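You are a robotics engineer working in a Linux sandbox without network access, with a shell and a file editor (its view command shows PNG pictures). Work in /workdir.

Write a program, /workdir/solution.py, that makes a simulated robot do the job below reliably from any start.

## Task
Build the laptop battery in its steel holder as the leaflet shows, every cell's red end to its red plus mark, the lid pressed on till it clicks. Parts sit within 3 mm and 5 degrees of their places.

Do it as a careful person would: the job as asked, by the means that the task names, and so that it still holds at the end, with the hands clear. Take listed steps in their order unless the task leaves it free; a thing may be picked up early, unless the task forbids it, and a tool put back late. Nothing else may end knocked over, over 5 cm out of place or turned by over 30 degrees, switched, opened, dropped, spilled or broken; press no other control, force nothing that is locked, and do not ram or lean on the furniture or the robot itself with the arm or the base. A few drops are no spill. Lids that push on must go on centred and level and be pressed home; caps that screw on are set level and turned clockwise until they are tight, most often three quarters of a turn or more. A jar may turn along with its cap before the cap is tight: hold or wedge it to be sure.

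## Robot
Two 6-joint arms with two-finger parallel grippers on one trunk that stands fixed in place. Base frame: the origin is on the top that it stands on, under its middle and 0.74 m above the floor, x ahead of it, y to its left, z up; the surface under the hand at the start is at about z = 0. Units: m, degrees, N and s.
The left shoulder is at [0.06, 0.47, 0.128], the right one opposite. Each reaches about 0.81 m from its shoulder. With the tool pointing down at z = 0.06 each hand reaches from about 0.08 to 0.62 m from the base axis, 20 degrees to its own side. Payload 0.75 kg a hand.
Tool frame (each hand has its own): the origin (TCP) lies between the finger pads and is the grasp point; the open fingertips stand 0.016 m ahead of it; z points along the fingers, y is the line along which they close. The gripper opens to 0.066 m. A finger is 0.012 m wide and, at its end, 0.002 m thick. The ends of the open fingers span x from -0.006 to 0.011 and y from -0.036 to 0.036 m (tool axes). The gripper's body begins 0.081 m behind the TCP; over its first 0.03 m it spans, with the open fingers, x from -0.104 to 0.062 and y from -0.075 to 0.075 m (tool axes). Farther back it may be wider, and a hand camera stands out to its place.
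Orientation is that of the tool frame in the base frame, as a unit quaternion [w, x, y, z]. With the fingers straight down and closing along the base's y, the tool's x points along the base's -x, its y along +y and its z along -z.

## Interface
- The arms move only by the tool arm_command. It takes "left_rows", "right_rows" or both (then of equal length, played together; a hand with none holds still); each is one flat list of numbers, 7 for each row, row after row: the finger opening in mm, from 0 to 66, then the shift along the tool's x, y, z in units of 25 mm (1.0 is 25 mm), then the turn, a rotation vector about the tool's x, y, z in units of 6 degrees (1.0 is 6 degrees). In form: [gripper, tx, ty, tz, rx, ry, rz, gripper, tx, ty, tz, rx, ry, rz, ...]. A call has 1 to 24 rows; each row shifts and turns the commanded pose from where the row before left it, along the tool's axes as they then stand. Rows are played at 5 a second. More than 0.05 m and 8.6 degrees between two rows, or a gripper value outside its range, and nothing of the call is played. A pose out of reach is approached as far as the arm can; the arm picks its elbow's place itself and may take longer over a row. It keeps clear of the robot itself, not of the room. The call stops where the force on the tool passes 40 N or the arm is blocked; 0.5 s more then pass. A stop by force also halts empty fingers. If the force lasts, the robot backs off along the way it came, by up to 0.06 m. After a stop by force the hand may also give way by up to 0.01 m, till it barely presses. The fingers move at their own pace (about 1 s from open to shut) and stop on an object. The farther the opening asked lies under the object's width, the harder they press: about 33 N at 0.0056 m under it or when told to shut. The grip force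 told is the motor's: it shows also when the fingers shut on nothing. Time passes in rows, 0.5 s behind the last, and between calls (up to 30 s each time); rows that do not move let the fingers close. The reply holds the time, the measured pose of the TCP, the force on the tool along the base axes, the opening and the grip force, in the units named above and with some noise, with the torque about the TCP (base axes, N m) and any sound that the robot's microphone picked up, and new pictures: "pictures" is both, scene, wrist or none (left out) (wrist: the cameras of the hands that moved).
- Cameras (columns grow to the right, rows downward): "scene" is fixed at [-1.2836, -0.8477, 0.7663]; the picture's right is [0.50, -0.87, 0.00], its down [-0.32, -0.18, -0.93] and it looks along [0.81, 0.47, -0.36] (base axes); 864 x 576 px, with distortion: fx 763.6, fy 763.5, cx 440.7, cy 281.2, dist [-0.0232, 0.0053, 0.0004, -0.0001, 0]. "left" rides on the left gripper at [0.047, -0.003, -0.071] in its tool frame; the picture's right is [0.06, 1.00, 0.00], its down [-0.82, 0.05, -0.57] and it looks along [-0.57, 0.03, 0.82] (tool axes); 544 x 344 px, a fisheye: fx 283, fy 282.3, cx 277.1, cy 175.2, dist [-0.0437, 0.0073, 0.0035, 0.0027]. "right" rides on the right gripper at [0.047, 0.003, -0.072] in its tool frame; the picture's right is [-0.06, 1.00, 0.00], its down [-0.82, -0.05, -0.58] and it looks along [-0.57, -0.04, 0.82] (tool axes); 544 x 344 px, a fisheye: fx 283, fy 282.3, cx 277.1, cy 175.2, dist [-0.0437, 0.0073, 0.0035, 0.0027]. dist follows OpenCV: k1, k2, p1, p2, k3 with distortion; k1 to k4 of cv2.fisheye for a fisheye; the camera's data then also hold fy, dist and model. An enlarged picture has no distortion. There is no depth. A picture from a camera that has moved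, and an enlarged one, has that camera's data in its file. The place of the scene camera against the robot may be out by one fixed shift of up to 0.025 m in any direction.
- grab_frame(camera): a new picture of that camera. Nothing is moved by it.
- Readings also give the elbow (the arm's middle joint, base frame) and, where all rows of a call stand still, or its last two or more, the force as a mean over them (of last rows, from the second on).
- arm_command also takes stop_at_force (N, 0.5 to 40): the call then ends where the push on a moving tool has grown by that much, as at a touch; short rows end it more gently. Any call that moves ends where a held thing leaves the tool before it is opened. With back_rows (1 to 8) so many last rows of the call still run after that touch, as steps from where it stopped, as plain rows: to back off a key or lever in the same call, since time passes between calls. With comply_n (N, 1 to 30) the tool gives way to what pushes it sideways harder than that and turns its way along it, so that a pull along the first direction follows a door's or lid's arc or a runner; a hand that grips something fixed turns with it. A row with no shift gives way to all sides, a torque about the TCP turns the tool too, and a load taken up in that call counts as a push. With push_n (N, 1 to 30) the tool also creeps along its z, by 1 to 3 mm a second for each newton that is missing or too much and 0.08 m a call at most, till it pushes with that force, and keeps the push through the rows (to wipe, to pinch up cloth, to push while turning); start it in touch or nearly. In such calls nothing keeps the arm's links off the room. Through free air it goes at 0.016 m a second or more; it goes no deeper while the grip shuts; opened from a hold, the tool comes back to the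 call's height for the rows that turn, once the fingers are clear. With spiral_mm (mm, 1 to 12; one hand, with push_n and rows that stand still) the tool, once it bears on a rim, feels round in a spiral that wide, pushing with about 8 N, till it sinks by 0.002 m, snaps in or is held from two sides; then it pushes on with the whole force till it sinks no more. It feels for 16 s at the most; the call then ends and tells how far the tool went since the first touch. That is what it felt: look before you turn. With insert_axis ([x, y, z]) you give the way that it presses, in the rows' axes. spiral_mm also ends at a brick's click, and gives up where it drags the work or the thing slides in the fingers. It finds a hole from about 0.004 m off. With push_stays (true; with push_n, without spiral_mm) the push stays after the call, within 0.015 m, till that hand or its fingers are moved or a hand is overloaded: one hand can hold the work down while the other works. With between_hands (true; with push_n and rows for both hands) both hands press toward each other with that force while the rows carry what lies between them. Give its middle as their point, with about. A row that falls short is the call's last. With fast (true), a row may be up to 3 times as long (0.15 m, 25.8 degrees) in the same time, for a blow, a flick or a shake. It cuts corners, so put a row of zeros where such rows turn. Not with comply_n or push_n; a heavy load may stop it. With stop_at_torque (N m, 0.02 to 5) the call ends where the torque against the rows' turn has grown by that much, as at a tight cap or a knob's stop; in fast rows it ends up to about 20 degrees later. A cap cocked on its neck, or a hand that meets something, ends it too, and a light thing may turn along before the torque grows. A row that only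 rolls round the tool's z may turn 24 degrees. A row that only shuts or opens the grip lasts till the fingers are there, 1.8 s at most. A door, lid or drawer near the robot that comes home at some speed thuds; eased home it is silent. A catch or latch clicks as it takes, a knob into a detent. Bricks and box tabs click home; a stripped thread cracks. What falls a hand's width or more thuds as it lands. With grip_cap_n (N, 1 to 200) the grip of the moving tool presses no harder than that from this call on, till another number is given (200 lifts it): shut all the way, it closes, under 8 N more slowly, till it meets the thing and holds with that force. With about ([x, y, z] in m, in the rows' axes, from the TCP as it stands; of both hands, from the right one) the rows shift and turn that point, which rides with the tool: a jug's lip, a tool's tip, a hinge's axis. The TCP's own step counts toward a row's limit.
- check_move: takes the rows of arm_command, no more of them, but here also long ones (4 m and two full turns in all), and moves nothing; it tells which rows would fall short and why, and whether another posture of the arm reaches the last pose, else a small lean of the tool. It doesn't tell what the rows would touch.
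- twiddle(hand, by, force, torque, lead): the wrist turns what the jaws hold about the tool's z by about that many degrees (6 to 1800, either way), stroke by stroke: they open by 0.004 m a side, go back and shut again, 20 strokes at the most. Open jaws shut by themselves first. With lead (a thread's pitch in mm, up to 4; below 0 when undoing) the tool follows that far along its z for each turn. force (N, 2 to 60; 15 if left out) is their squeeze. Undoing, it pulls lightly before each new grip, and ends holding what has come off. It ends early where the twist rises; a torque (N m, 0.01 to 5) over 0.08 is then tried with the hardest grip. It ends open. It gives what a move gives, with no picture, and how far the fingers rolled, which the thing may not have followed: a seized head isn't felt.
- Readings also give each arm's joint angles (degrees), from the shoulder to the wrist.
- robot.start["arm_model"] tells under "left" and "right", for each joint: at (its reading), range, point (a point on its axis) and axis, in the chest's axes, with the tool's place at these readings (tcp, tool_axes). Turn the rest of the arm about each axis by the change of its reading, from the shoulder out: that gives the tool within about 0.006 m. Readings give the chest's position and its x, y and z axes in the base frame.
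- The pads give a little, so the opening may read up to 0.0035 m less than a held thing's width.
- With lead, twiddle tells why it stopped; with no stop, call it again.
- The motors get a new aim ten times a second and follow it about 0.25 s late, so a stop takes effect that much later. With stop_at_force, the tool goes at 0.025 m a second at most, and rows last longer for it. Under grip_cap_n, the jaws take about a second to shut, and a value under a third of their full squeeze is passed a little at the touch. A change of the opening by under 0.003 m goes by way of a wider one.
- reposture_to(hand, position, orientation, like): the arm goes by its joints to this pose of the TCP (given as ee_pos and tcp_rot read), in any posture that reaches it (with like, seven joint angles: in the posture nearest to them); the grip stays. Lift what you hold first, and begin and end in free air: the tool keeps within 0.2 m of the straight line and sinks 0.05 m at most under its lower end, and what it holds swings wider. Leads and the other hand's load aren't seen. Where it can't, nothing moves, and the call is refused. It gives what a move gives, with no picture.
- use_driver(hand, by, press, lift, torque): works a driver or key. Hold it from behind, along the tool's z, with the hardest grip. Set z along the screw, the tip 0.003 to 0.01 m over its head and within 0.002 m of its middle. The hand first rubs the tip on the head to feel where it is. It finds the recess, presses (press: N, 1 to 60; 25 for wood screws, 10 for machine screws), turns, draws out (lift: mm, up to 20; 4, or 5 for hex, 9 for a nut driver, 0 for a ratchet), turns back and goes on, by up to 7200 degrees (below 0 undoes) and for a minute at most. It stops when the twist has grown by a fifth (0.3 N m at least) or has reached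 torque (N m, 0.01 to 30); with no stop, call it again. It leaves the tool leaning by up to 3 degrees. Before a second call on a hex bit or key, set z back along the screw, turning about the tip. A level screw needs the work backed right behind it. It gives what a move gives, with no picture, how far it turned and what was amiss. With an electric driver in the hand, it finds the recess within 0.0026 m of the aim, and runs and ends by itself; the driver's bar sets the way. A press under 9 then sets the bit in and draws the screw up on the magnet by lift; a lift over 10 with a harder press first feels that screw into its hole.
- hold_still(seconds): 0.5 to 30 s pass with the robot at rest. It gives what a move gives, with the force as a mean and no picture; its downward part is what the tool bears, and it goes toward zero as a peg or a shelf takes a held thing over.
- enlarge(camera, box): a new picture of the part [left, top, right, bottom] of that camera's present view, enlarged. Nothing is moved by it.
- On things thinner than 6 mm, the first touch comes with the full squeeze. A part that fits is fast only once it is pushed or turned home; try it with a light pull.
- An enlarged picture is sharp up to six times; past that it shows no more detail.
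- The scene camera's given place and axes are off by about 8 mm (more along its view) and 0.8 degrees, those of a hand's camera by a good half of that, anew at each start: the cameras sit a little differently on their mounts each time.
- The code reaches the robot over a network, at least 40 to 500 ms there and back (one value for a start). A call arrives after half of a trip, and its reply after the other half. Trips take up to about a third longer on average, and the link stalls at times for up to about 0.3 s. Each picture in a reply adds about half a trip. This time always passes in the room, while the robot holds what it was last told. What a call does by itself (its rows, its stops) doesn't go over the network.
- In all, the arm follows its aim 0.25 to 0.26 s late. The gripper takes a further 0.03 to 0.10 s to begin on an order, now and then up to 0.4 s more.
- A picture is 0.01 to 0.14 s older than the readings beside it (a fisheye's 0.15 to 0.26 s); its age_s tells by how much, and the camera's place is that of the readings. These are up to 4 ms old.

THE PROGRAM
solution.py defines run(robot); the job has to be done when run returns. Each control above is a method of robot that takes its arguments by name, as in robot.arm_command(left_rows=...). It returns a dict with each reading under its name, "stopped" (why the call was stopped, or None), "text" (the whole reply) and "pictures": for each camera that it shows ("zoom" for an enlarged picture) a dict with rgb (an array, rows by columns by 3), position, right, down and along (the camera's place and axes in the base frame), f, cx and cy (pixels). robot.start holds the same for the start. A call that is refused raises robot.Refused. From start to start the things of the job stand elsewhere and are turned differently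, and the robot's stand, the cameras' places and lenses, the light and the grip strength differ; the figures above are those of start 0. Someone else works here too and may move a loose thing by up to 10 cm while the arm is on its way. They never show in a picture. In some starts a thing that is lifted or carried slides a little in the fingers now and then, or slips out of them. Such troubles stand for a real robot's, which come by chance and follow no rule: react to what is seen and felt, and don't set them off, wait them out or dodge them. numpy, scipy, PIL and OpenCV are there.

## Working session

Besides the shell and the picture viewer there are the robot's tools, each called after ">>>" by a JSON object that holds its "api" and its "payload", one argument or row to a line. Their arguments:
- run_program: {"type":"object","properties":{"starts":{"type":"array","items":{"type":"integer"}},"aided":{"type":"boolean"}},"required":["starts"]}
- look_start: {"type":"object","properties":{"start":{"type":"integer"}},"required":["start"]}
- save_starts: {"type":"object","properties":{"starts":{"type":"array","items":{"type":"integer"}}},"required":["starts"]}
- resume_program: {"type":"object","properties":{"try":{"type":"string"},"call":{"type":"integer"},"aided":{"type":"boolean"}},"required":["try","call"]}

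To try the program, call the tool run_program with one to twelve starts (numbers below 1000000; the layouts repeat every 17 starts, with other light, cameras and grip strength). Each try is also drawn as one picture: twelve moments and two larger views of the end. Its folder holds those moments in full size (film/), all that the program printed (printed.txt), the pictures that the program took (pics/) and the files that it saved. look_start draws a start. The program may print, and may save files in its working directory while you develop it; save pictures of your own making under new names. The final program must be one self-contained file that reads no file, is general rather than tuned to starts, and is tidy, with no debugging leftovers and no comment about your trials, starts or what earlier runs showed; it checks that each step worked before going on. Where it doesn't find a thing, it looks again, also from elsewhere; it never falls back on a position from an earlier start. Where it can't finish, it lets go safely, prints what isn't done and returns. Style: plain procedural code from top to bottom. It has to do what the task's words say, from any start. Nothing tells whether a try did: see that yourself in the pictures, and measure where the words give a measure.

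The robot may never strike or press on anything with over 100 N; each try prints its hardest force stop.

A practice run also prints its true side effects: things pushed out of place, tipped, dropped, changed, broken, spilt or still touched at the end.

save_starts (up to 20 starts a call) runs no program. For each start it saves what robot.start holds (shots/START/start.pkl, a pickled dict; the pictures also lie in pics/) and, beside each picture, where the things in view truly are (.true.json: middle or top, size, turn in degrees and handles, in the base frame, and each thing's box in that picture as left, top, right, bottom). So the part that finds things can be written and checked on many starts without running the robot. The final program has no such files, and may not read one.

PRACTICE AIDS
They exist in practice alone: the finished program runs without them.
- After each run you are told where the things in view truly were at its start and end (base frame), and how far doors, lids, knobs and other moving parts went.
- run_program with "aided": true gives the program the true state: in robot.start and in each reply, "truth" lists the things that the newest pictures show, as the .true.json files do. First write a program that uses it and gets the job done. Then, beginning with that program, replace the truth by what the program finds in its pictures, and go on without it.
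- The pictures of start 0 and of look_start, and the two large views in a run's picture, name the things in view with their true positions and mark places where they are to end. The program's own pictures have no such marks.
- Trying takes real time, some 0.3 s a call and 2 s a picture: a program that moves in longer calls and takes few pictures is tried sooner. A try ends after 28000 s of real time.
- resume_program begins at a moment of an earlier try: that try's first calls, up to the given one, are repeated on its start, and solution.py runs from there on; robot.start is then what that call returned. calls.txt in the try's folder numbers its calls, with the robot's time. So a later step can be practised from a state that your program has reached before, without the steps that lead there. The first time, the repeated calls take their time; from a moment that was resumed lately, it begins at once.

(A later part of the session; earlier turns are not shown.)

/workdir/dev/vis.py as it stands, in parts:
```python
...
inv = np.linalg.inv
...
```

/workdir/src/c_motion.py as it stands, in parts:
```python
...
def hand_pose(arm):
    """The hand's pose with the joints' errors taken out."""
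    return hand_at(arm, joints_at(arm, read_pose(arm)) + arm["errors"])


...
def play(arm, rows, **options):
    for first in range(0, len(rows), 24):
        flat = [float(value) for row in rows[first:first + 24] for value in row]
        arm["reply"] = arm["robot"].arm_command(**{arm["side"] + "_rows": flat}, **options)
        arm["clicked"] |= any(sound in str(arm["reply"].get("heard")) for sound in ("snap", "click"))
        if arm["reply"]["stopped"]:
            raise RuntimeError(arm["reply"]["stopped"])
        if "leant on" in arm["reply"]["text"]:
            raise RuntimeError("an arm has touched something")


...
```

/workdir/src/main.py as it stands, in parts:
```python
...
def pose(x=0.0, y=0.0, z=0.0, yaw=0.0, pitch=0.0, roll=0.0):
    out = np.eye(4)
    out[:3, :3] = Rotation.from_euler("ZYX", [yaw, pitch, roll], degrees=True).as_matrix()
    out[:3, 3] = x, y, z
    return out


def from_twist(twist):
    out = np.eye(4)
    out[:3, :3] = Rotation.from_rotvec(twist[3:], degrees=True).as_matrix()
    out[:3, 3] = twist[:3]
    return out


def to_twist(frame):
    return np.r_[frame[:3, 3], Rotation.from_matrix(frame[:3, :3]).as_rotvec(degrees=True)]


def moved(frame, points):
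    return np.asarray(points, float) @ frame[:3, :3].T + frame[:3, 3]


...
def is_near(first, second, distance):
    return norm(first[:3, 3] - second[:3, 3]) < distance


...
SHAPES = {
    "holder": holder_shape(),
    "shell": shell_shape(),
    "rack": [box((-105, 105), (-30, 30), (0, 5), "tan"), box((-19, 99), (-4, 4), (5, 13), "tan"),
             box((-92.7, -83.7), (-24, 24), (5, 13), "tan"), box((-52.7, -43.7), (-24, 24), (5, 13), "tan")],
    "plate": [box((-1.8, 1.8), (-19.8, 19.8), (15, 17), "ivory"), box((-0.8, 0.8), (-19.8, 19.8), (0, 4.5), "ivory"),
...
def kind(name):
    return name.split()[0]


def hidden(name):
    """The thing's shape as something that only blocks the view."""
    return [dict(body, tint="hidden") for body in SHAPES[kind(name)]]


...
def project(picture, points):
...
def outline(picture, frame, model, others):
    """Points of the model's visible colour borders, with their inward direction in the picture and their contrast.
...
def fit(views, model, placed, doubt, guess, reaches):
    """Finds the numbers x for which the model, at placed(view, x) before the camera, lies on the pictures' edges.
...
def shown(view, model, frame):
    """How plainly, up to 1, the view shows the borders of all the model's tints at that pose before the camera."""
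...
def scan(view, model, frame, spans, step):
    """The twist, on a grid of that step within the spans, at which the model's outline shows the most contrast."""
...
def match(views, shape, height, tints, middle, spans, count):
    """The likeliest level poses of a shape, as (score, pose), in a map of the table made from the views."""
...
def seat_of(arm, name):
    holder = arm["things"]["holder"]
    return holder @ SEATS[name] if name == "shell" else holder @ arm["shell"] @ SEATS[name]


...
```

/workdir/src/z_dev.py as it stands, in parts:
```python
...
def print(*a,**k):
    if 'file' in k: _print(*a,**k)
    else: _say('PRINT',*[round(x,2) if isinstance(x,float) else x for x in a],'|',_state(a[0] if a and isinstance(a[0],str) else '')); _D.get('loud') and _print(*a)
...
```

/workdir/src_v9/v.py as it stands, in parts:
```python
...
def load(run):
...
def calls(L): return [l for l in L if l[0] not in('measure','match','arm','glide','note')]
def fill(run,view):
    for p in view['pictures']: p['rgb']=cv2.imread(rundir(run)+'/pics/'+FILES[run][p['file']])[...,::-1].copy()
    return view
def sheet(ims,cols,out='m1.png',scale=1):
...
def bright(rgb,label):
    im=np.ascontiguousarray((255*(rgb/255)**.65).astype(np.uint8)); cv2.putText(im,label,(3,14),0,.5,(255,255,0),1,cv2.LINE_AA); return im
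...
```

View /workdir/pics/m1.png

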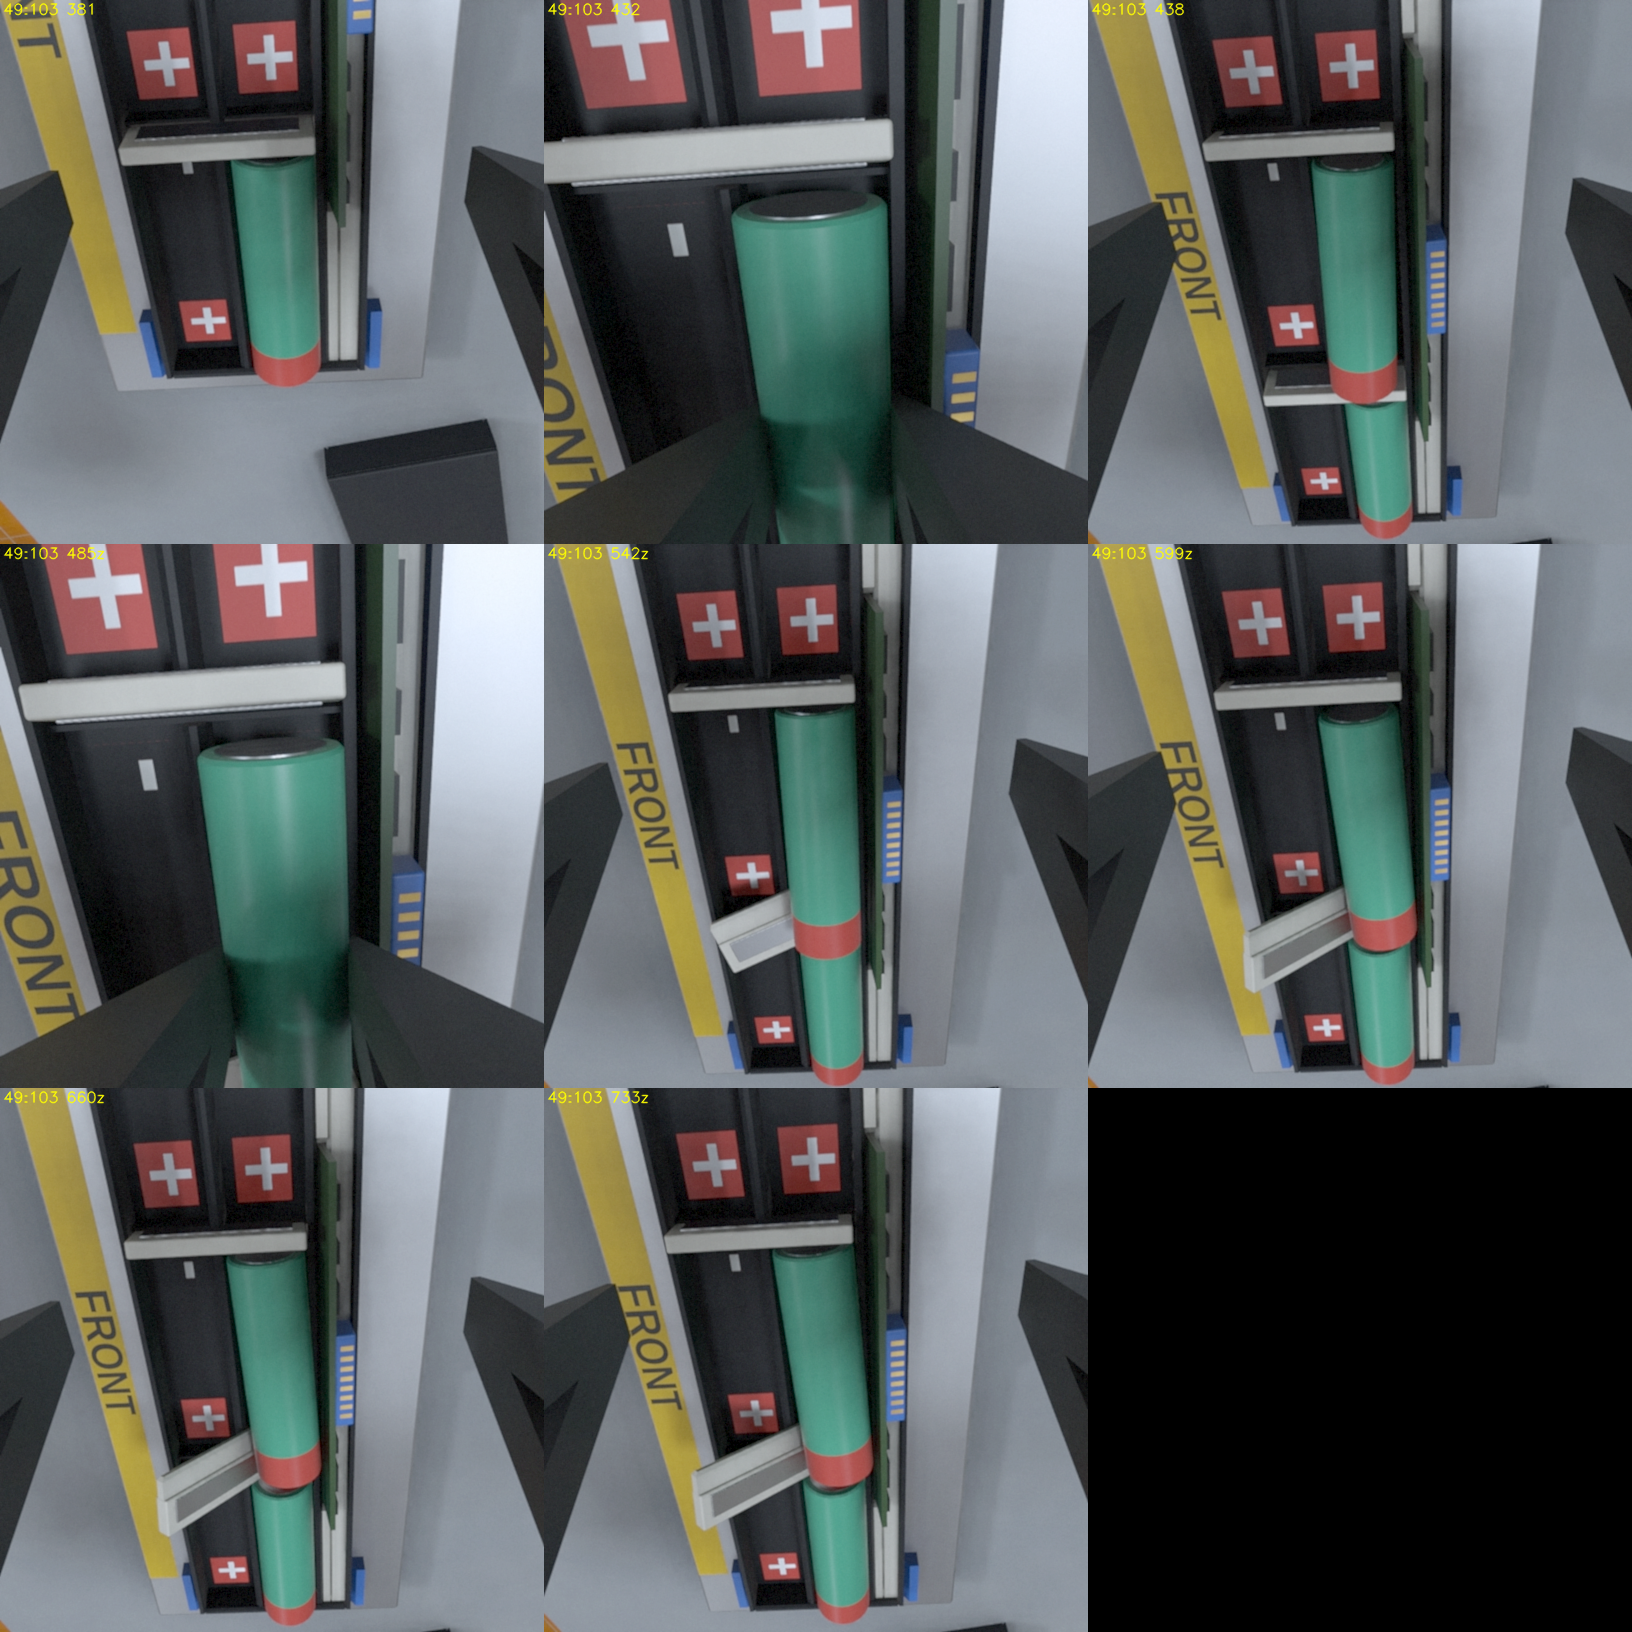

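```bash
cd /workdir/src; cat > cc.py <<'E'
import sys,glob,re
import numpy as np
rows=[]
for N in sys.argv[1:]:
  for d in sorted(glob.glob('/workdir/runs/%03d_*'%int(N))):
    try: L=open(d+'/dev.txt').read().split('\n')
    except: continue
    held=None; side=None; cnt={}
    for l in L:
        m=re.match(r'(\d+) == pick (cell \d) (left|right) roll (\S+) d=(\d+)',l)
        if m: side=m[3]; cnt[m[2]]=cnt.get(m[2],0)+1; dist=int(m[5])
        m=re.match(r'(\d+) PRINT (cell \d) held \[(.*?)\] \| ?(.*)',l)
        if m: held=(m[2],np.array(m[3].split(),float),m[4])
        m=re.match(r'(\d+) PRINT (cell \d) seated \[(.*?)\] (\S+) \| ?(.*)',l)
        if m and held and held[0]==m[2]:
            rows.append((d.split('/')[-1].replace('_start',':'),int(m[1]),m[2],side,cnt[m[2]],held[1],held[2],np.array(m[3].split(),float),float(m[4]),m[5])); held=None
if __name__=='__main__':
  np.set_printoptions(precision=1,suppress=True,linewidth=200)
  bad=lambda r:r[8]>=3.3 or abs(r[7][4])>=2.5 or abs(r[7][1])>=2.6
  for c in range(1,7):
    R=[r for r in rows if r[2]=='cell %d'%c]
    g=np.array([r[5][0] for r in R if not bad(r)])
    print('cell',c,len(R),'bad',sum(map(bad,R)),'good x: min %.1f p10 %.1f med %.1f p90 %.1f max %.1f'%tuple(np.percentile(g,[0,10,50,90,100])))
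    for r in R:
        if bad(r) and r[4]<5: print('   ',r[0],r[1],r[3][0],r[4],r[5][[0,1,2,4]],r[6],'->',r[7][[1,2,4]],r[9])
E
python3 cc.py 47 48 49 | sed 's/  */ /g'
```

```text
cell 1 26 bad 2 good x: min -0.3 p10 0.0 med 0.3 p90 0.6 max 0.8
 049:107 384 l 1 [-1.4 -0.5 7.4 1.2] (-1,-0,z30,t5) -> [0.3 1.1 3. ] (-1,2,z26,t5)
 049:97 380 l 1 [ 1.4 0.6 5.9 -7.5] (2,1,z28,t9) -> [ 0.2 7.1 -7. ] (1,1,z28,t9)
cell 2 37 bad 14 good x: min -0.9 p10 -0.4 med 0.1 p90 0.7 max 1.5
 048:84 464 l 1 [-0.9 -0.1 5.6 1.8] (-0,-1,z28,t2) -> [0. 1.5 3.2] (-1,0,z26,t5)
 048:92 656 l 1 [-0.8 0.4 5.6 2. ] (0,1,z28,t2) -> [-1. 2.7 3.8] (1,-1,z26,t12)
 049:100 451 l 1 [-0.2 -0.2 6.1 1.8] (-0,-1,z28,t1) -> [-1.3 2.6 3.7] (0,-2,z26,t9)
 049:102 438 l 1 [ 2. -0. 5.3 -0.6] (2,1,z28,t2) -> [-1.3 4.4 -3.5] (1,-1,z26,t5)
 049:103 438 r 1 [ 0.4 -0.4 6. -0.1] (1,0,z28,t1) -> [-0.9 4.5 -3.7] (1,-1,z26,t11)
 049:103 542 r 2 [-0.9 0.5 11.5 -2.6] (-0,0,z34,t11) -> [ 0.3 5.9 -8.8] (-0,0,z29,t12)
 049:103 599 r 3 [ 0.5 1.4 10.2 -0.8] (1,1,z32,t3) -> [ 1. 5.2 -3.3] (1,2,z26,t5)
 049:103 660 r 4 [ 0. 1.4 5.1 -1. ] (-0,1,z27,t4) -> [ 1.1 2.5 -5. ] (-1,1,z26,t8)
 049:96 397 l 1 [ 1. 0.6 5.4 -1. ] (2,0,z28,t2) -> [-1.3 4.2 -3.4] (1,-1,z26,t12)
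 049:96 460 l 2 [ 1.1 0.7 3.5 -4. ] (2,0,z26,t12) -> [-1.2 4.8 -3.1] (1,-2,z26,t21)
cell 3 32 bad 9 good x: min -1.0 p10 0.0 med 0.6 p90 2.0 max 2.9
 048:85 913 l 1 [ 1.1 -0. 3.4 -4.6] (3,-1,z26,t7) -> [-0.2 4.4 -4.5] (2,-1,z26,t7)
 049:104 495 l 1 [ 1.1 -0.3 5.7 -0.1] (0,-0,z28,t1) -> [ 0.3 3.5 -4.4] (-0,1,z26,t5)
 049:104 554 l 2 [1.1 0.1 5.3 8.7] (-1,1,z28,t9) -> [-0.5 1.2 6. ] (-4,-1,z28,t9)
 049:105 523 l 1 [ 0.5 -0.3 6.6 -0.4] (1,0,z29,t1) -> [ 0.3 3.4 -5.4] (1,0,z26,t5)
 049:106 454 l 1 [ 0.6 -0.4 5.4 0.1] (1,1,z28,t1) -> [ 0.2 3.5 -5.1] (-0,0,z26,t5)
 049:107 672 l 1 [ 1. -0.3 9.3 3.3] (-1,0,z32,t3) -> [-0.1 1.6 6.4] (-2,0,z28,t9)
 049:107 733 l 2 [ 1.8 0.6 4.3 -3.2] (2,1,z26,t4) -> [ 0.9 3.1 -5.7] (-0,0,z26,t9)
 049:97 667 l 2 [ 0.7 0.4 4.1 -3.5] (1,-1,z26,t5) -> [-0. 3.6 -5.2] (-0,-1,z26,t5)
 049:99 459 l 1 [ 0.4 -0.1 6.2 -0.5] (1,-2,z28,t2) -> [ 0.7 2.7 -5.2] (1,-0,z26,t5)
cell 4 27 bad 4 good x: min -0.4 p10 0.0 med 0.4 p90 0.7 max 1.4
 048:93 587 l 1 [-0.9 -1.1 7.1 0.6] (-1,-1,z29,t2) -> [-0.7 1.6 3. ] (-1,-1,z26,t7)
 048:94 798 r 1 [-0.7 -0.6 6.6 1.2] (-2,-1,z29,t9) -> [0. 2.2 3.6] (-1,-1,z26,t12)
 049:104 673 l 1 [ 2.3 -1.5 8.2 -5.1] (2,-2,z30,t6) -> [-0.1 6.1 -7.2] (1,-1,z28,t9)
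 049:97 787 l 1 [-0. -1. 7.6 0.5] (-0,-0,z29,t1) -> [-0.4 1.5 3.1] (-1,-1,z26,t5)
cell 5 36 bad 13 good x: min -0.7 p10 -0.5 med 0.3 p90 0.9 max 0.9
 048:86 669 r 1 [ 1.1 -1. 5.5 -0.1] (2,-1,z28,t17) -> [-0.7 3.5 -4.3] (0,-0,z26,t15)
 048:86 728 r 2 [ 0.6 -1.1 5.7 -0. ] (2,-1,z28,t17) -> [-0.7 3.9 -4.1] (0,-0,z26,t14)
 048:86 851 r 3 [ 2.3 -1.6 11.5 -9.3] (3,-1,z34,t19) -> [ -0.8 8.7 -14.2] (0,-0,z31,t19)
 048:86 1286 r 4 [ 0.7 -1.6 13.3 -5.8] (2,-2,z36,t14) -> [ -0.9 7.8 -13.8] (-1,-0,z31,t22)
 048:90 864 l 1 [ 1.2 -1.1 5. -1.1] (2,-1,z27,t18) -> [-0.2 3.6 -4.2] (1,-1,z26,t22)
 048:90 922 l 2 [ 0.8 -1.2 5.7 0.5] (1,-1,z28,t35) -> [-0.3 2.1 -3.6] (-0,0,z26,t45)
 048:92 921 l 1 [-0.5 -1.3 5.7 1.2] (-1,-2,z28,t1) -> [0.2 1.1 4.4] (-0,0,z26,t5)
 049:105 701 l 1 [ 0.4 -1.3 6.5 1.4] (1,-1,z29,t0) -> [-0. 4.3 -4.1] (1,-1,z26,t5)
 049:96 783 l 1 [-0.2 -1. 5.5 1.6] (0,-0,z28,t13) -> [0.2 1.2 4. ] (-0,1,z26,t12)
 049:96 846 l 2 [ 1.4 -0.6 2.9 -4.3] (1,-0,z26,t10) -> [-0.5 3.3 -4.1] (1,-0,z26,t11)
 049:99 635 l 1 [-0.4 -1.7 8.2 2.3] (-1,-2,z30,t3) -> [-0.7 2.2 3.4] (0,-1,z26,t5)
 049:99 698 l 2 [ 0.9 -1.5 4.4 -3.6] (2,-2,z26,t5) -> [-0. 4.3 -4. ] (1,-0,z26,t5)
cell 6 35 bad 12 good x: min -0.7 p10 -0.5 med 0.2 p90 0.9 max 2.7
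 048:87 949 l 1 [ 1.2 -1.2 6.8 1.5] (2,-1,z29,t1) -> [-0.6 3.8 -4.4] (1,-0,z26,t5)
 048:91 1036 l 1 [ 1.9 -0.9 5. -2. ] (2,-3,z27,t16) -> [ 1.1 3.6 -3.6] (1,0,z26,t23)
 048:92 1084 l 1 [ 1.3 -1.1 7.7 4.8] (-0,-0,z30,t11) -> [-0.4 6.2 9.1] (-0,1,z28,t14)
 048:92 1142 l 2 [ 0.8 -1.6 5.9 -1.3] (-0,1,z28,t13) -> [-0.8 3.4 1. ] (-0,-0,z23,t11)
 048:94 1146 r 1 [ 0.5 -1.5 4.3 -0.1] (1,-1,z26,t11) -> [-0.2 3.4 1.2] (0,1,z23,t11)
 048:94 1208 r 2 [ 0.3 -1.1 0.8 0.4] (-0,-0,z23,t9) -> [-0.2 2.7 1.2] (0,1,z23,t11)
 048:95 944 l 1 [ 0.7 -1. 5.5 -0.1] (0,-1,z27,t13) -> [-0.3 3.5 1.5] (0,-1,z23,t11)
 049:102 819 l 1 [ 1.2 -1. 7.2 6.6] (-2,-1,z29,t12) -> [0.4 0.8 6.4] (-3,0,z28,t14)
 049:102 904 l 2 [-0.4 -0.7 6.5 6.4] (-1,-1,z29,t14) -> [0.3 2.1 7.2] (-2,1,z28,t14)
 049:102 987 l 3 [ 2.2 -1.2 5.3 -1.5] (3,-1,z27,t11) -> [-1. 6.6 -3.1] (1,-1,z26,t12)
 049:102 1056 l 4 [ 0.9 -1.3 9.2 3.3] (-2,-1,z31,t18) -> [-0.5 3.9 8. ] (-3,-1,z28,t24)
 049:99 859 l 1 [-0.3 -1.4 6.7 -0.1] (0,-3,z29,t1) -> [-0.2 3.3 0.9] (1,-2,z23,t0)
```

```bash
cd /workdir/src; cat > cc2.py <<'E'
from cc import *
np.set_printoptions(precision=1,suppress=True,linewidth=200)
good=[r for r in rows if 'z23' in r[9] or 'z22' in r[9]]
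for c in range(1,7):
    G=[r for r in good if r[2]=='cell %d'%c]
    print(c,len(G),'held h',np.percentile([r[5][2] for r in G],[0,25,50,75,100]),'y',np.percentile([r[7][1] for r in G],[0,100]),'z',np.percentile([r[7][2] for r in G],[0,50,100]),'pitch',np.percentile([r[7][4] for r in G],[0,50,100]),'raised',max(r[8] for r in G))
E
python3 cc2.py 46 47 48 49; for s in 97 104 107; do echo == $s; grep "lid" ../runs/049_start$s/dev.txt | grep "PRINT\|== pick" | sed 's/PRINT //; s/  */ /g' | cut -c1-110; done; grep -h "PRINT lid release" -A12 ../runs/04[89]*/dev.txt | grep "lid release\|lid seated" | awk '/release/{a=$5" "$6" "$7" "$8" "$10} /seated/{if(a)print a, "->", $NF; a=""}' | paste - - -
```

```text
1 24 held h [3.1 5.2 5.7 6.  7. ] y [-0.5  0.4] z [-0.4  0.6  1. ] pitch [-0.8  0.7  0.9] raised 1.5
2 23 held h [0.8 5.2 5.7 6.3 9.4] y [-0.6  0.4] z [-0.3  0.2  1. ] pitch [-0.2  0.2  1. ] raised 1.6
3 23 held h [1.  3.7 5.1 5.6 6.7] y [-0.5  0.5] z [-1.3 -0.1  1.4] pitch [-1.5 -0.9  0.7] raised 1.7
4 23 held h [3.  5.5 6.5 7.2 8.2] y [-0.4  0.7] z [-0.9  0.4  1.3] pitch [-1.4  0.6  1.3] raised 1.6
5 23 held h [2.4 4.2 5.7 7.1 9. ] y [-0.6  0.7] z [-0.9  0.6  1.7] pitch [-0.3  0.2  1. ] raised 2.2
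6 28 held h [0.8 4.2 4.8 6.  8.5] y [-0.8  1. ] z [-1.7 -0.1  3.5] pitch [-1.6 -0.9  1.5] raised 4.4
== 97
1268 == pick lid right roll 0.0 d=185 t= 1724.6
1311 lid release 0.1 0.1 0.05 8.4 | (3,-0,z36,t1)
1317 lid seated [ 0.4 -0.3 3.9 -0.2 2.2 0.1] 8.1 | (3,-0,z32,t2)
1317 == pick lid right roll 0 d=487 t= 1793.4
1355 == pick lid right roll 0 d=495 t= 1849.9
1576 == pick lid right roll 0 d=240 t= 2156.8
1698 lid release 0.2 0.0 0.12 9.1 | (0,0,z36,t2)
1704 lid seated [ 0.4 0.1 1.4 -0.6 0.1 0.2] 1.9 | (0,0,z29,t0)
1738 lid seated [ 0. 0.2 0.1 -0.3 0.2 0.2] 0.5 | (0,0,z28,t0)
1738 The battery is built and its lid has clicked. | 
== 104
1027 == pick lid right roll 0 d=203 t= 1478.6
1069 lid release 0.4 0.1 0.25 9.4 | (2,-1,z37,t1)
1075 lid seated [ 1.7 -0.1 4. -1.1 2.1 0.1] 8.6 | (2,-1,z32,t2)
1075 == pick lid right roll 0 d=488 t= 1549.6
1146 == pick lid right roll 0 d=235 t= 1657.8
1191 lid release -0.0 0.2 -0.07 8.0 | (0,-1,z35,t0)
1197 lid seated [ 0.2 -0.2 1.2 0.2 0.3 -0.1] 1.9 | (0,-1,z29,t0)
1229 lid seated [-0.2 -0.1 0.1 0.2 0.2 -0.2] 0.6 | (-1,-1,z28,t0)
1229 The battery is built and its lid has clicked. | 
== 107
1287 == pick lid right roll 0 d=220 t= 1750.9
1328 lid release -0.5 0.1 0.1 9.4 | (4,-0,z38,t1)
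1334 lid seated [ 0.9 1.3 3.9 -1. 1.8 -0.2] 7.8 | (3,1,z32,t2)
1334 == pick lid right roll 0 d=505 t= 1818.2
1405 == pick lid right roll 0 d=236 t= 1923.4
1444 lid release -0.2 0.2 -0.15 9.5 | (2,-0,z37,t0)
1450 lid seated [-0.6 -0. 1.4 -1. 0.2 -0. ] 2.3 | (0,0,z29,t0)
1484 lid seated [-0.3 -0.5 0.1 -0.2 0.1 -0. ] 0.4 | (0,0,z28,t0)
1484 The battery is built and its lid has clicked. | 
0.3 0.4 0.07 9.2 (0,-1,z36,t0) -> (0,-1,z29,t0)	-0.2 -0.2 0.08 7.3 (0,0,z34,t1) -> (-0,-1,z29,t0)	0.2 0.1 -0.1 9.2 (-0,1,z35,t1) -> (0,0,z29,t0)
0.1 -0.2 0.01 9.1 (1,-1,z37,t2) -> (0,-1,z29,t0)	-0.4 0.2 0.03 9.6 (-0,-0,z38,t1) -> (1,-0,z29,t0)	-0.4 0.4 0.02 9.6 (-0,-1,z36,t1) -> (1,-1,z29,t0)
-0.6 0.0 0.29 9.0 (1,-0,z37,t1) -> (1,-0,z29,t0)	0.4 0.3 0.07 8.5 (-1,-1,z36,t0) -> (-1,0,z29,t0)	-0.0 -0.0 -0.18 8.9 (-1,1,z37,t1) -> (-1,0,z29,t0)
-0.4 0.0 -0.13 8.4 (0,0,z36,t0) -> (0,0,z29,t0)	-0.4 0.2 -0.12 9.6 (-0,-0,z37,t1) -> (0,1,z29,t0)	0.2 0.3 -0.04 9.2 (0,0,z38,t0) -> (0,1,z29,t0)
-0.2 -0.0 -0.16 8.5 (0,0,z36,t1) -> (0,0,z29,t0)	0.1 0.3 -0.03 8.2 (0,0,z37,t1) -> (-1,1,z29,t0)	0.4 0.1 0.25 9.4 (2,-1,z37,t1) -> (2,-1,z32,t2)
-0.0 0.2 -0.07 8.0 (0,-1,z35,t0) -> (0,-1,z29,t0)	-0.3 0.2 0.08 8.1 (1,-0,z36,t0) -> (-0,-0,z29,t0)	-0.4 0.1 -0.25 9.0 (1,-0,z37,t0) -> (0,0,z29,t0)
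-0.5 0.1 0.1 9.4 (4,-0,z38,t1) -> (3,1,z32,t2)	-0.2 0.2 -0.15 9.5 (2,-0,z37,t0) -> (0,0,z29,t0)	0.3 -0.3 -0.0 9.1 (-1,-0,z37,t0) -> (-1,-0,z29,t0)
0.1 0.1 0.05 8.4 (3,-0,z36,t1) -> (3,-0,z32,t2)	0.2 0.0 0.12 9.1 (0,0,z36,t2) -> (0,0,z29,t0)	0.5 0.3 -0.01 9.6 (-1,-1,z38,t0) -> (-0,0,z29,t0)
0.2 -0.2 -0.11 9.2 (0,0,z37,t1) -> (-0,-1,z29,t0)		
```

```bash
cd /workdir/src; cat > sd.py <<'E'
from v import *
# true minus believed x of the held part during each glide over the holder
want=sys.argv[1]
for run in sys.argv[2:]:
    run,*ns=run.split('@'); L=load(run); C=calls(L)
    for t,k,r in L:
        if t=='glide' and k['arm']['held'] and k['arm']['held'].startswith(want) and (not ns or abs(k['n']-int(ns[0]))<12):
            arm=dict(k['arm']); name=arm['held']; out=[]
            seat=seat_of(arm,name)
            if not is_near(seat,k['goal'],40): continue
            for n in range(k['n0']-4,k['n']+6*(want=='lid')+1):
                rep=C[n][2]
                if C[n][0]!='arm_command': continue
                arm['reply']=rep; b=moved(inv(arm['things']['holder']),(hand_pose(arm)@arm['grasp'])[:3,3])
                T=rep['truth']; sh=[x for x in T if 'holder' in x['name']]
                if not sh: continue
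                S=pose(*1000*np.array(sh[0]['centre']),sh[0]['yaw'])
                P=[moved(inv(S),1000*np.array(x['centre'])) for x in T if want in x['name']]
                if not P: continue
                p=min(P,key=lambda p:norm(p[:2]-b[:2])); out.append('%.0f'%(p[0]-b[0]))
            print(run,name,k['n'],' '.join(out).replace('-0','0'))
E
python3 -W ignore sd.py lid 49:97 49:104 49:107 49:98 49:99; python3 -W ignore sd.py cell 49:107@378 49:97@374 49:102@432 49:104@548 49:107@666 49:104@667 49:102@813 49:102@898 49:102@1050 49:96@391
```

```text
49:97 lid 1307 3 2 2 3 3 4 3 3 3 3 3 2 3 3 3 3 3 3 3 3 3 2 2
49:97 lid 1615 1 0 0 0 0 1 1 0 1 1 1 1 1 1 0 0 0 1 1 1 0 0 0
49:97 lid 1633 0 0 1 1 1 1 0 1 1 1 1 1 0 1 1 0 1 1
49:97 lid 1665 0 0 0 1 0 1 1 1 1 0 1 1 0 1 1 1 0 1 1
49:97 lid 1695 1 0 0 1 1 1 1 1 1 0 1 1 1 1 1 1 1 1 0 1 1 1 0 1 1 1 0 0 0
49:104 lid 1065 2 2 2 2 2 3 3 2 3 3 2 2 2 2 2 2 3 3 2 2 2 0
49:104 lid 1184 0 1 0 0 1 0 0 0 0 1 0 1 0 1 0 0 0 0 0 0 0 1
49:107 lid 1324 2 2 3 3 3 3 3 3 2 3 3 3 3 3 3 3 3 3 3 1 0
49:107 lid 1443 0 1 1 1 1 2 1 2 1 1 1 2 1 1 2 2 1 -2 -2 -2 0 -61
49:98 lid 769 0 1 1 1 1 1 0 0 1 1 0 1 1 0 0 1 1 1 1 1 1 1
49:98 lid 793 1 1 1 0 0 1 1 1 1 0 1 1 1 0 0 -2 -2 0 -60 -60
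49:99 lid 1055 2 1 0 1 1 1 1 1 1 1 2 2 1 1 1 1 1 1 1 1 0
49:107 cell 1 376 0 0 0 0 0 0 0 1 1 0 0 0 0 0 0 1 1 1 0 0 0 0
49:97 cell 1 372 1 1 1 1 1 1 1 1 1 1 0 1 0 1 0 1 1 1 1 1 1 1 1
49:102 cell 2 430 0 0 0 0 0 0 0 1 0 0 0 0 -1 0 0 0 0 0 0 0 0 -1
49:104 cell 3 546 -2 -2 -2 -1 -2 -2 -2 -2 -2 -2 -2 -2 -2 -2 -1 -2 -2 -2 -2 -2 -2 -2 -2
49:107 cell 3 664 -2 -2 -2 -1 -2 -2 -2 -1 -1 -2 -1 -2 -1 -2 -2 -2 -2 -1 -1 -1
49:104 cell 4 665 0 0 0 0 -1 0 -1 -1 -1 0 0 -1 0 -1 -1 0 0 -1 -1 -1 -1 0 -1 -1
49:102 cell 6 811 -2 -2 -1 -2 -2 -2 -2 -2 -2 -1 -2 -2 -2 -2 -2 -2 -2 -2 -2 -2 -2 -2 -2
49:102 cell 6 896 0 -1 0 0 0 0 0 0 -1 0 -1 0 0 0 -1 0 -1 0 -1 -1 -1 -1 -1 -1 -1 0
49:102 cell 6 1048 -1 -2 -2 -2 -2 -2 -2 -2 -2 -2 -1 -1 -2 -2 -2 -2 -1 -2 -1 -2 -2
49:96 cell 2 389 0 0 0 1 1 0 0 0 0 0 0 0 0 1 1 0 1 1 0 0 0 1
```

```bash
cd /workdir/src; f(){ awk -v a=$2 -v b=$3 '$1>=a && $1<=b' ../runs/049_start$1/dev.txt | grep "measure\|glide\|opening" | sed 's/  */ /g; s/ [0-9.]*s$//' | cut -c1-90; echo; }; f 97 1268 1308; f 104 1027 1066; f 107 1287 1325; f 104 496 547; f 107 610 665;  f 102 760 812
```

```text
1268 measure holder 2 0.91 [ 2.3 -0.2 -0. -0. 0.1 0.1]
1268 measure holder 1 0.92 [-0. -0. 0. -0. -0. -0.]
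1268 measure shell 1 0.89 [ 0. 0. -0. 0. 0. -0.]
1270 measure lid 1 1.00 [-1. 0.1 0.7 -0. -0. 0.1]
1270 measure lid 1 1.00 [ 0. -0. 0. -0. -0. -0.]
1272 measure lid 1 1.00 [-0. -0.4 -0.3 -0. -0. -0.1]
1287 glide 15 steps h=-0.8 [-0.1 0. -0.8 -0.2 -0.2 -0.1] [0.5 0.3 2.3]
1289 opening (0,) 58.0 20.8
1293 measure lid 1 0.91 [-1.2 0.1 -0.4 0.1 -0.4 -0.1]
1293 measure holder 2 0.76 [-0.1 0.8 0.2 0. 0.1 -0. ]
1293 measure holder 1 0.88 [-0.1 0. -0. 0. 0. 0. ]
1293 measure shell 1 0.66 [ 0.1 -0. 0. -0. 0. -0. ]
1295 measure lid 1 0.99 [ 0. 0. 0. 0. -0. -0.]
1307 glide 12 steps h=10.7 [ 0.1 0.1 10.7 -0.2 -0.4 -0. ] [-0.8 0.1 1. ]

1027 measure holder 2 0.88 [ 2.1 -0.1 -0.1 0. 0.1 0. ]
1027 measure holder 1 0.92 [-0.1 -0. 0. -0. 0. -0. ]
1027 measure shell 1 0.83 [ 0.1 0. -0. 0. 0. 0. ]
1029 measure lid 1 1.00 [-0.2 1.1 0.6 0. -0. -0.1]
1029 measure lid 1 1.00 [ 0. -0. 0. 0. 0. -0.]
1031 measure lid 1 1.00 [ 0.3 -0.2 -0.2 0. 0. -0.2]
1046 glide 15 steps h=0.3 [ 0.4 0.1 0.3 -0.2 -0. -0.1] [1. 0.9 0. ]
1048 opening (0,) 58.1 19.5
1052 measure lid 1 0.91 [-1.3 0.1 0.7 0. -0.3 0. ]
1052 measure holder 2 0.88 [-2.7 -0.1 -0. 0.1 0. 0.1]
1052 measure holder 1 0.96 [ 0.4 0.1 -0. 0. 0. 0. ]
1052 measure shell 1 0.81 [-0.5 -0.2 0. 0. -0. -0. ]
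1054 measure lid 1 0.99 [ 0. -0. 0.1 0. -0. -0. ]
1065 glide 11 steps h=10.9 [ 0.4 1.3 10.9 0.3 -0.4 0.2] [ 0.5 -0.3 0.3]

1287 measure holder 2 0.84 [ 2.1 0.9 0.6 -0.1 0. -0.1]
1287 measure holder 1 0.91 [-0. -0.1 -0. 0. 0. -0. ]
1287 measure shell 1 0.75 [ 0. 0.2 -0. 0. 0. 0. ]
1289 measure lid 1 1.00 [-0.8 0.2 0.8 -0. -0. -0.3]
1289 measure lid 1 1.00 [ 0. 0. 0. -0. 0. -0.]
1291 measure lid 1 1.00 [-0. -0.1 0.3 0. 0.1 -0.1]
1306 glide 15 steps h=0.0 [ 0.1 0.5 0. 0. -0.1 -0.5] [-0.1 0.6 0.8]
1308 opening (0,) 57.8 33.2
1312 measure lid 1 0.92 [-0.8 0. 0.4 -0. 0.1 0.2]
1312 measure holder 2 0.95 [-2.5 -0.3 -0.1 0. -0. 0.3]
1312 measure holder 1 0.99 [ 0.1 0. -0. 0. 0. -0. ]
1312 measure shell 1 0.83 [-0.3 -0. -0. -0. -0. -0. ]
1314 measure lid 1 0.98 [-0. 0.1 -0.1 0.2 -0. 0. ]
1324 glide 10 steps h=11.5 [-0.1 0.6 11.5 -0.7 -0.3 -0.2] [-0.3 0.9 0.5]

498 measure cell 3 1 0.98 [ 0.7 0.5 -0.5 -0. 0.6 -0. ]
501 measure cell 3 1 0.95 [ 0.1 -0.1 0.5 -0. 0.2 0. ]
518 glide 17 steps h=0.6 [ 0.4 -0. 0.6 0.7 -1.2 -0.2] [0.1 0.2 5.8]
520 opening (0,) 18.0 4.5
521 opening (0,) 17.3 19.5
524 measure cell 3 1 0.95 [-0.6 0. -1. 0. 0.1 -1. ]
524 measure holder 2 0.91 [ 0.7 0.5 -0.8 -0. -0. 0.2]
524 measure holder 1 0.99 [ 0.1 -0. -0. -0. -0. -0. ]
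524 measure shell 1 0.88 [-0.2 0. -0. 0. 0. 0. ]
527 measure cell 3 1 0.88 [-0.1 -0. 0.2 -0. 0.3 -0. ]
527 measure holder 2 0.68 [-2.1 -0.3 -0.3 0.1 -0.1 -0.2]
527 measure holder 1 0.74 [ 0.2 0. 0. -0. 0. -0. ]
527 measure shell 1 0.65 [-0.2 -0. 0. -0. -0. 0. ]
546 glide 19 steps h=4.4 [ 1.3 0.2 4.4 0.8 -0.5 -0. ] [-0.4 1.6 7.7]

611 measure cell 2 1 0.88 [-0.2 -0. 0.3 -0. 0.4 -0. ]
613 opening (21.5,) 21.9 0.1
617 measure holder 2 0.96 [ 0.1 0.9 -0.1 -0.1 0.3 -0.1]
617 measure holder 1 0.95 [-0.2 -0.8 0. 0. -0. 0. ]
617 measure shell 1 0.97 [ 0.2 0.8 -0. 0. 0. -0. ]
617 measure cell 2 1 0.96 [-0. -0.4 -0.2 -0. -0.1 0.1]
621 measure cell 3 1 1.00 [ 0.7 0. -1.3 -0. -0. 0.8]
624 measure cell 3 1 0.97 [-0.1 -0.2 0.5 0. 0. 0.1]
639 glide 15 steps h=-1.1 [ 0.3 -0.3 -1.1 0.5 -0.1 -0. ] [-0.2 -0.7 0. ]
641 opening (0,) 17.0 33.0
645 measure cell 3 1 0.92 [ 1.2 -0. 1.2 -0. -0.1 0.6]
645 measure holder 2 0.93 [ 0.3 -0.2 -0.5 -0. 0.1 0.1]
645 measure holder 1 0.99 [-0. -0.1 -0. 0. -0. 0. ]
645 measure shell 1 0.89 [ 0. 0.1 -0. 0. 0. -0. ]
648 measure cell 3 1 0.92 [-0.3 -0.1 0.9 -0. 0.6 -0. ]
648 measure holder 2 0.65 [-2.4 0.4 -0.2 0.2 0.1 0. ]
648 measure holder 1 0.75 [0.5 0.1 0. 0. 0. 0. ]
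648 measure shell 1 0.64 [-0.5 -0.1 -0. 0. -0. -0. ]
664 glide 16 steps h=9.2 [ 0.9 -0.2 9.2 0.2 -0.5 -0.1] [0.2 0.3 6.3]

764 measure cell 6 1 0.97 [ 0.1 0.1 -0.5 0. -0. 0.6]
767 measure cell 6 1 0.92 [-0.2 -0.4 0.5 0. -0.1 0.1]
783 glide 16 steps h=0.2 [ 0.2 -1. 0.2 -0.7 -0. 0.1] [-0.6 -0.1 0.3]
785 opening (0,) 16.9 33.3
789 measure cell 6 1 0.50 [-0.2 0. 0.4 -0. 0.7 0. ]
789 measure holder 2 0.87 [-0.5 -0.1 -0.1 0.1 -0. -0.1]
789 measure holder 1 0.99 [-0.1 0.1 0. 0. 0. -0. ]
789 measure shell 1 0.77 [ 0.2 -0.1 0. 0. -0. 0. ]
792 measure cell 6 1 0.48 [-0.1 -0. 0.2 0. 0.2 -0.1]
792 measure holder 2 0.75 [-1.6 -0.1 -0. 0.2 -0.1 0.1]
792 measure holder 1 0.77 [ 0. 0. 0. 0. 0. -0.]
792 measure shell 1 0.67 [-0.5 -0.1 0. 0. 0. -0. ]
811 glide 19 steps h=6.1 [ 1.1 -0.1 6. 0.2 -1. 0.2] [0.4 0.7 7.4]
```

```bash
cd /workdir/src; python3 -W ignore v.py 49:97 1268 49:104 1027 49:107 1287 49:104 526 49:107 647 49:102 791; for s in 96 98 99 100 101 102 105 106; do grep -B3 "== pick lid" ../runs/049_start$s/dev.txt | head -1| cut -c1-80; done
```

```text
1453 measure holder 2 0.96 [-0.1 -0.6 -0.1 -0.   0.1  0.1] 0.3s
731 measure holder 2 0.93 [-1.   0.4  1.1 -0.1 -0.  -0. ] 0.4s
1018 measure holder 2 0.96 [-0.8  0.  -0.1 -0.  -0.1  0.1] 0.3s
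849 measure holder 2 0.93 [ 0.1  0.7  1.6 -0.1 -0.1  0. ] 0.3s
843 measure holder 2 0.94 [-1.  -0.4 -0.2  0.  -0.1  0.2] 0.3s
1167 measure holder 2 0.95 [-0.8  0.6  0.7 -0.1 -0.1 -0.1] 0.3s
920 measure holder 2 0.85 [-0.7  0.2 -0.3  0.  -0.1 -0. ] 0.3s
916 measure holder 2 0.94 [-0.8 -0.3  0.2 -0.1 -0.2  0.1] 0.4s
```

View /workdir/pics/m1.png

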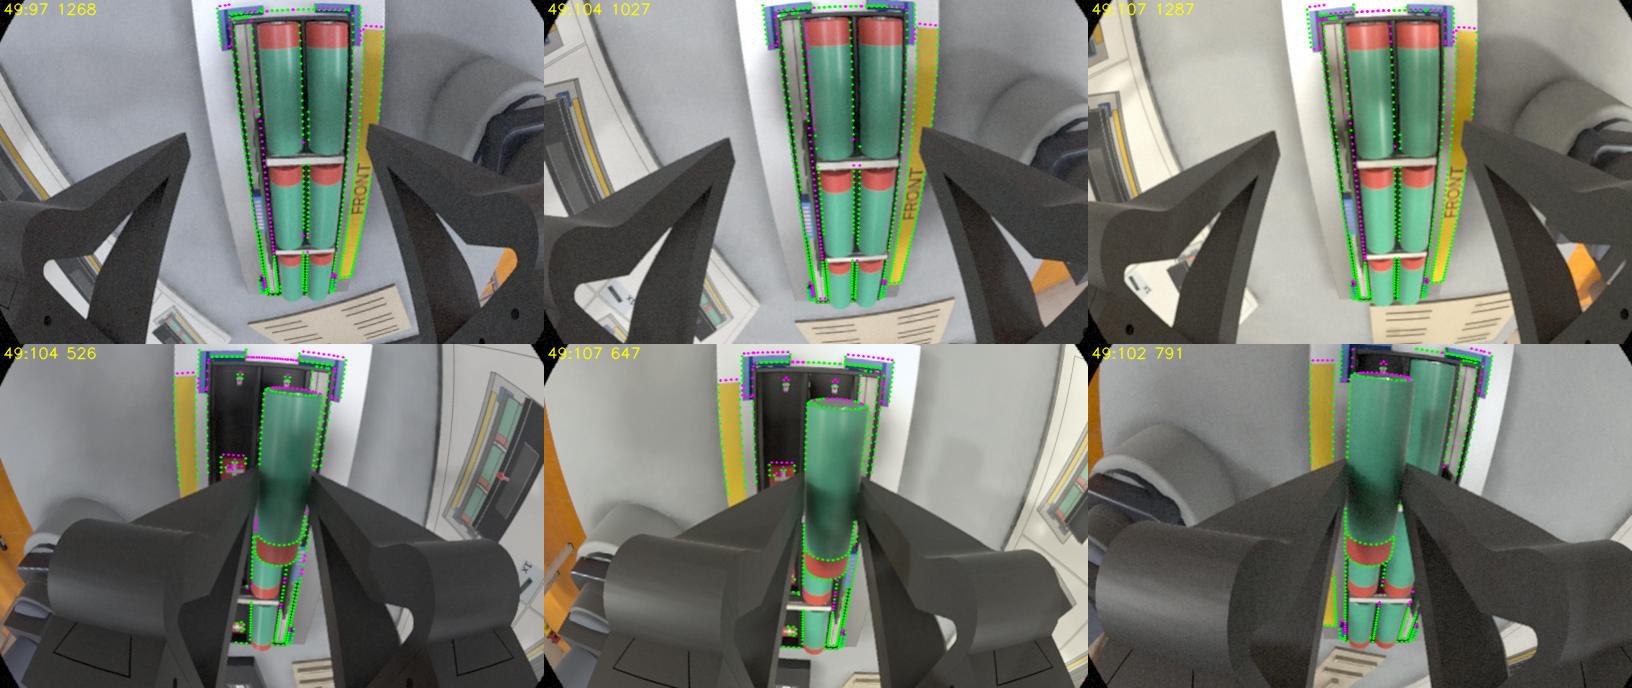

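```bash
cd /workdir/src; cat > al.py <<'E'
from v import *
import time
def one(run):
    L=load(run); out=[]
    for t,k,r in L:
        if t!='measure' or not k['spans'] or r<0.3: continue
        if kind(k['names'][0]) not in sys.argv[1].split(','): continue
        view=fill(run,k['view']); things=k['things']; names=k['names']; riders=k['riders']
        first, lens = things[names[0]], inv(view["camera"])
        model = [(inv(first) @ things[name], SHAPES[kind(name)]) for name in names]+[(inv(first) @ things[name], hidden(name)) for name in riders]
        names = [*names, *riders]
        view = dict(view, others=view["others"] + [(lens @ things[name], SHAPES[kind(name)]) for name in things if name not in names])
        found=k['after'][names[0]]
        sh=scan(view,model,lens@found,(4,0,0,0,0,0),0.4)[0]
        res=[]
        for s in ([sh] if abs(sh)>0.5 else [])+([-2.3,2.3] if r<0.9 and len(sys.argv[1])==6 else []):
            x=fit([view], model, lambda _, x: lens @ first @ from_twist(x), k['doubt'], to_twist(inv(first)@found@pose(s)), (3,2))
            f=first@from_twist(x); res.append((round(s,1),round(shown(view,model,lens@f)-r,2),round((inv(found)@f)[0,3],1)))
        out.append((run,k['n'],names[0],round(r,2),res))
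        for p in view['pictures']: del p['rgb']
    return out
if __name__=='__main__':
    from multiprocessing import Pool
    R=sum(Pool(2).map(one,sys.argv[2:]),[]); print(len(R))
    for o in R:
        if any(abs(d)>0.6 and (g>0.0 or abs(s)!=2.3) for s,g,d in o[4]): print(*o[:4],' '.join('%.1f:%+.2f,%.1f'%q for q in o[4]))
E
time python3 -W ignore al.py holder 49:96 49:97 49:102 49:103 49:104 49:107 49:99 49:105
```

```text
527
49:96 605 holder 0.74 -2.3:+0.21,-2.4 2.3:+0.21,-2.4
49:96 816 holder 0.96 1.2:-0.24,-1.1
49:97 1268 holder 0.91 -3.2:+0.03,-3.1
49:97 1293 holder 0.76 -3.2:+0.06,-3.1 -2.3:+0.06,-3.1 2.3:-0.35,2.9
49:102 531 holder 0.6 1.6:+0.18,2.1 -2.3:-0.22,-2.2 2.3:+0.18,2.1
49:102 789 holder 0.87 -1.2:-0.02,-1.9 -2.3:-0.03,-1.9 2.3:-0.12,1.6
49:102 792 holder 0.75 0.8:-0.04,0.6 -2.3:-0.38,-2.5 2.3:+0.01,2.0
49:102 847 holder 0.86 -1.2:+0.03,-1.8 -2.3:-0.06,-2.2 2.3:-0.00,0.0
49:102 850 holder 0.7 0.8:+0.03,0.8 -2.3:-0.27,-2.1 2.3:+0.05,1.7
49:102 932 holder 0.87 -1.6:-0.13,-2.5 -2.3:-0.13,-2.5 2.3:-0.00,-0.0
49:102 935 holder 0.64 1.2:+0.07,1.1 -2.3:-0.30,-2.6 2.3:+0.14,2.2
49:102 1031 holder 0.76 0.8:-0.05,0.7 -2.3:-0.40,-2.7 2.3:-0.02,2.1
49:104 469 holder 0.7 0.8:+0.17,1.4 -2.3:-0.39,-3.4 2.3:+0.12,1.7
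49:104 527 holder 0.68 1.2:+0.12,1.7 -2.3:-0.36,-3.3 2.3:+0.12,1.7
49:104 1027 holder 0.88 -3.2:+0.04,-2.5 -2.3:+0.04,-2.5 2.3:-0.17,2.7
49:107 648 holder 0.65 1.2:+0.17,1.5 -2.3:-0.32,-2.4 2.3:+0.23,2.0
49:107 1157 holder 0.8 -0.8:+0.02,-0.9 -2.3:-0.04,-1.5 2.3:-0.14,1.9
49:107 1287 holder 0.84 -2.8:+0.08,-2.5 -2.3:+0.08,-2.5 2.3:-0.20,2.9
49:107 1405 holder 0.88 1.2:+0.03,2.0 -2.3:+0.00,-0.1 2.3:+0.03,2.0
49:99 491 holder 0.7 0.8:+0.04,0.4 -2.3:-0.21,-2.1 2.3:+0.09,1.8
49:99 1043 holder 0.87 1.2:+0.02,0.2 -2.3:-0.34,-2.6 2.3:+0.06,1.8
49:105 920 holder 0.85 1.6:+0.04,1.1 -2.3:+0.00,-0.6 2.3:+0.07,1.4
49:105 988 holder 0.87 -2.3:-0.00,-0.0 2.3:+0.06,1.9
real	0m46.416s
user	1m24.167s
sys	0m1.452s
```

```bash
cd /workdir/src; cat > al2.py <<'E'
from v import *
ims=[]
for a in sys.argv[1:]:
    run,n=a.split('@'); L=load(run)
    k,r=[(k,r) for t,k,r in L if t=='measure' and k['n']==int(n) and k['names'][0]=='holder'][0]
    view=fill(run,k['view']); p=view['pictures'][0]; H=k['after']['holder']; lens=inv(view['camera'])
    e=np.sign(moved(inv(H),view['camera'][:3,3])[0]); c=project(p,moved(lens@H,[(100*e,-8,12)]))[0].astype(int)
    x0,y0=max(c[0]-100,0),max(c[1]-35,0); im=cv2.resize(p['rgb'][y0:y0+70,x0:x0+200],None,fx=4,fy=4,interpolation=cv2.INTER_CUBIC); im=bright(im,a)
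    things=k['after']; b=outline(p,lens,[(things[m],SHAPES[m]) for m in k['names']]+[(things[m],hidden(m)) for m in k['riders']],view['others']+[(lens@things[m],SHAPES[kind(m)]) for m in things if m not in k['names']+k['riders']])
    for q,t,i in zip(b['pixels'],b['tints'],b['inward']):
        if abs(i[1])>.7: cv2.circle(im,tuple(np.round((q-(x0,y0)+.5)*4-.5).astype(int).tolist()),2,{'black':(0,255,0),'blue':(255,0,255)}.get(t,(255,0,0)),-1)
    ims.append(im); print(a,moved(inv(H),view['camera'][:3,3]).round())
sheet(ims,2)
E
python3 -W ignore al2.py 49:97@1268 49:107@1405 49:105@920 49:98@731 49:102@792 49:102@789 49:107@648 49:107@645
```

```text
49:97@1268 [110.   3. 152.]
49:107@1405 [108.   0. 142.]
49:105@920 [119.  -3. 152.]
49:98@731 [117.  -2. 148.]
49:102@792 [-108.  -24.  141.]
49:102@789 [-110.  -21.  153.]
49:107@648 [-114.    2.  143.]
49:107@645 [-119.   -1.  160.]
```

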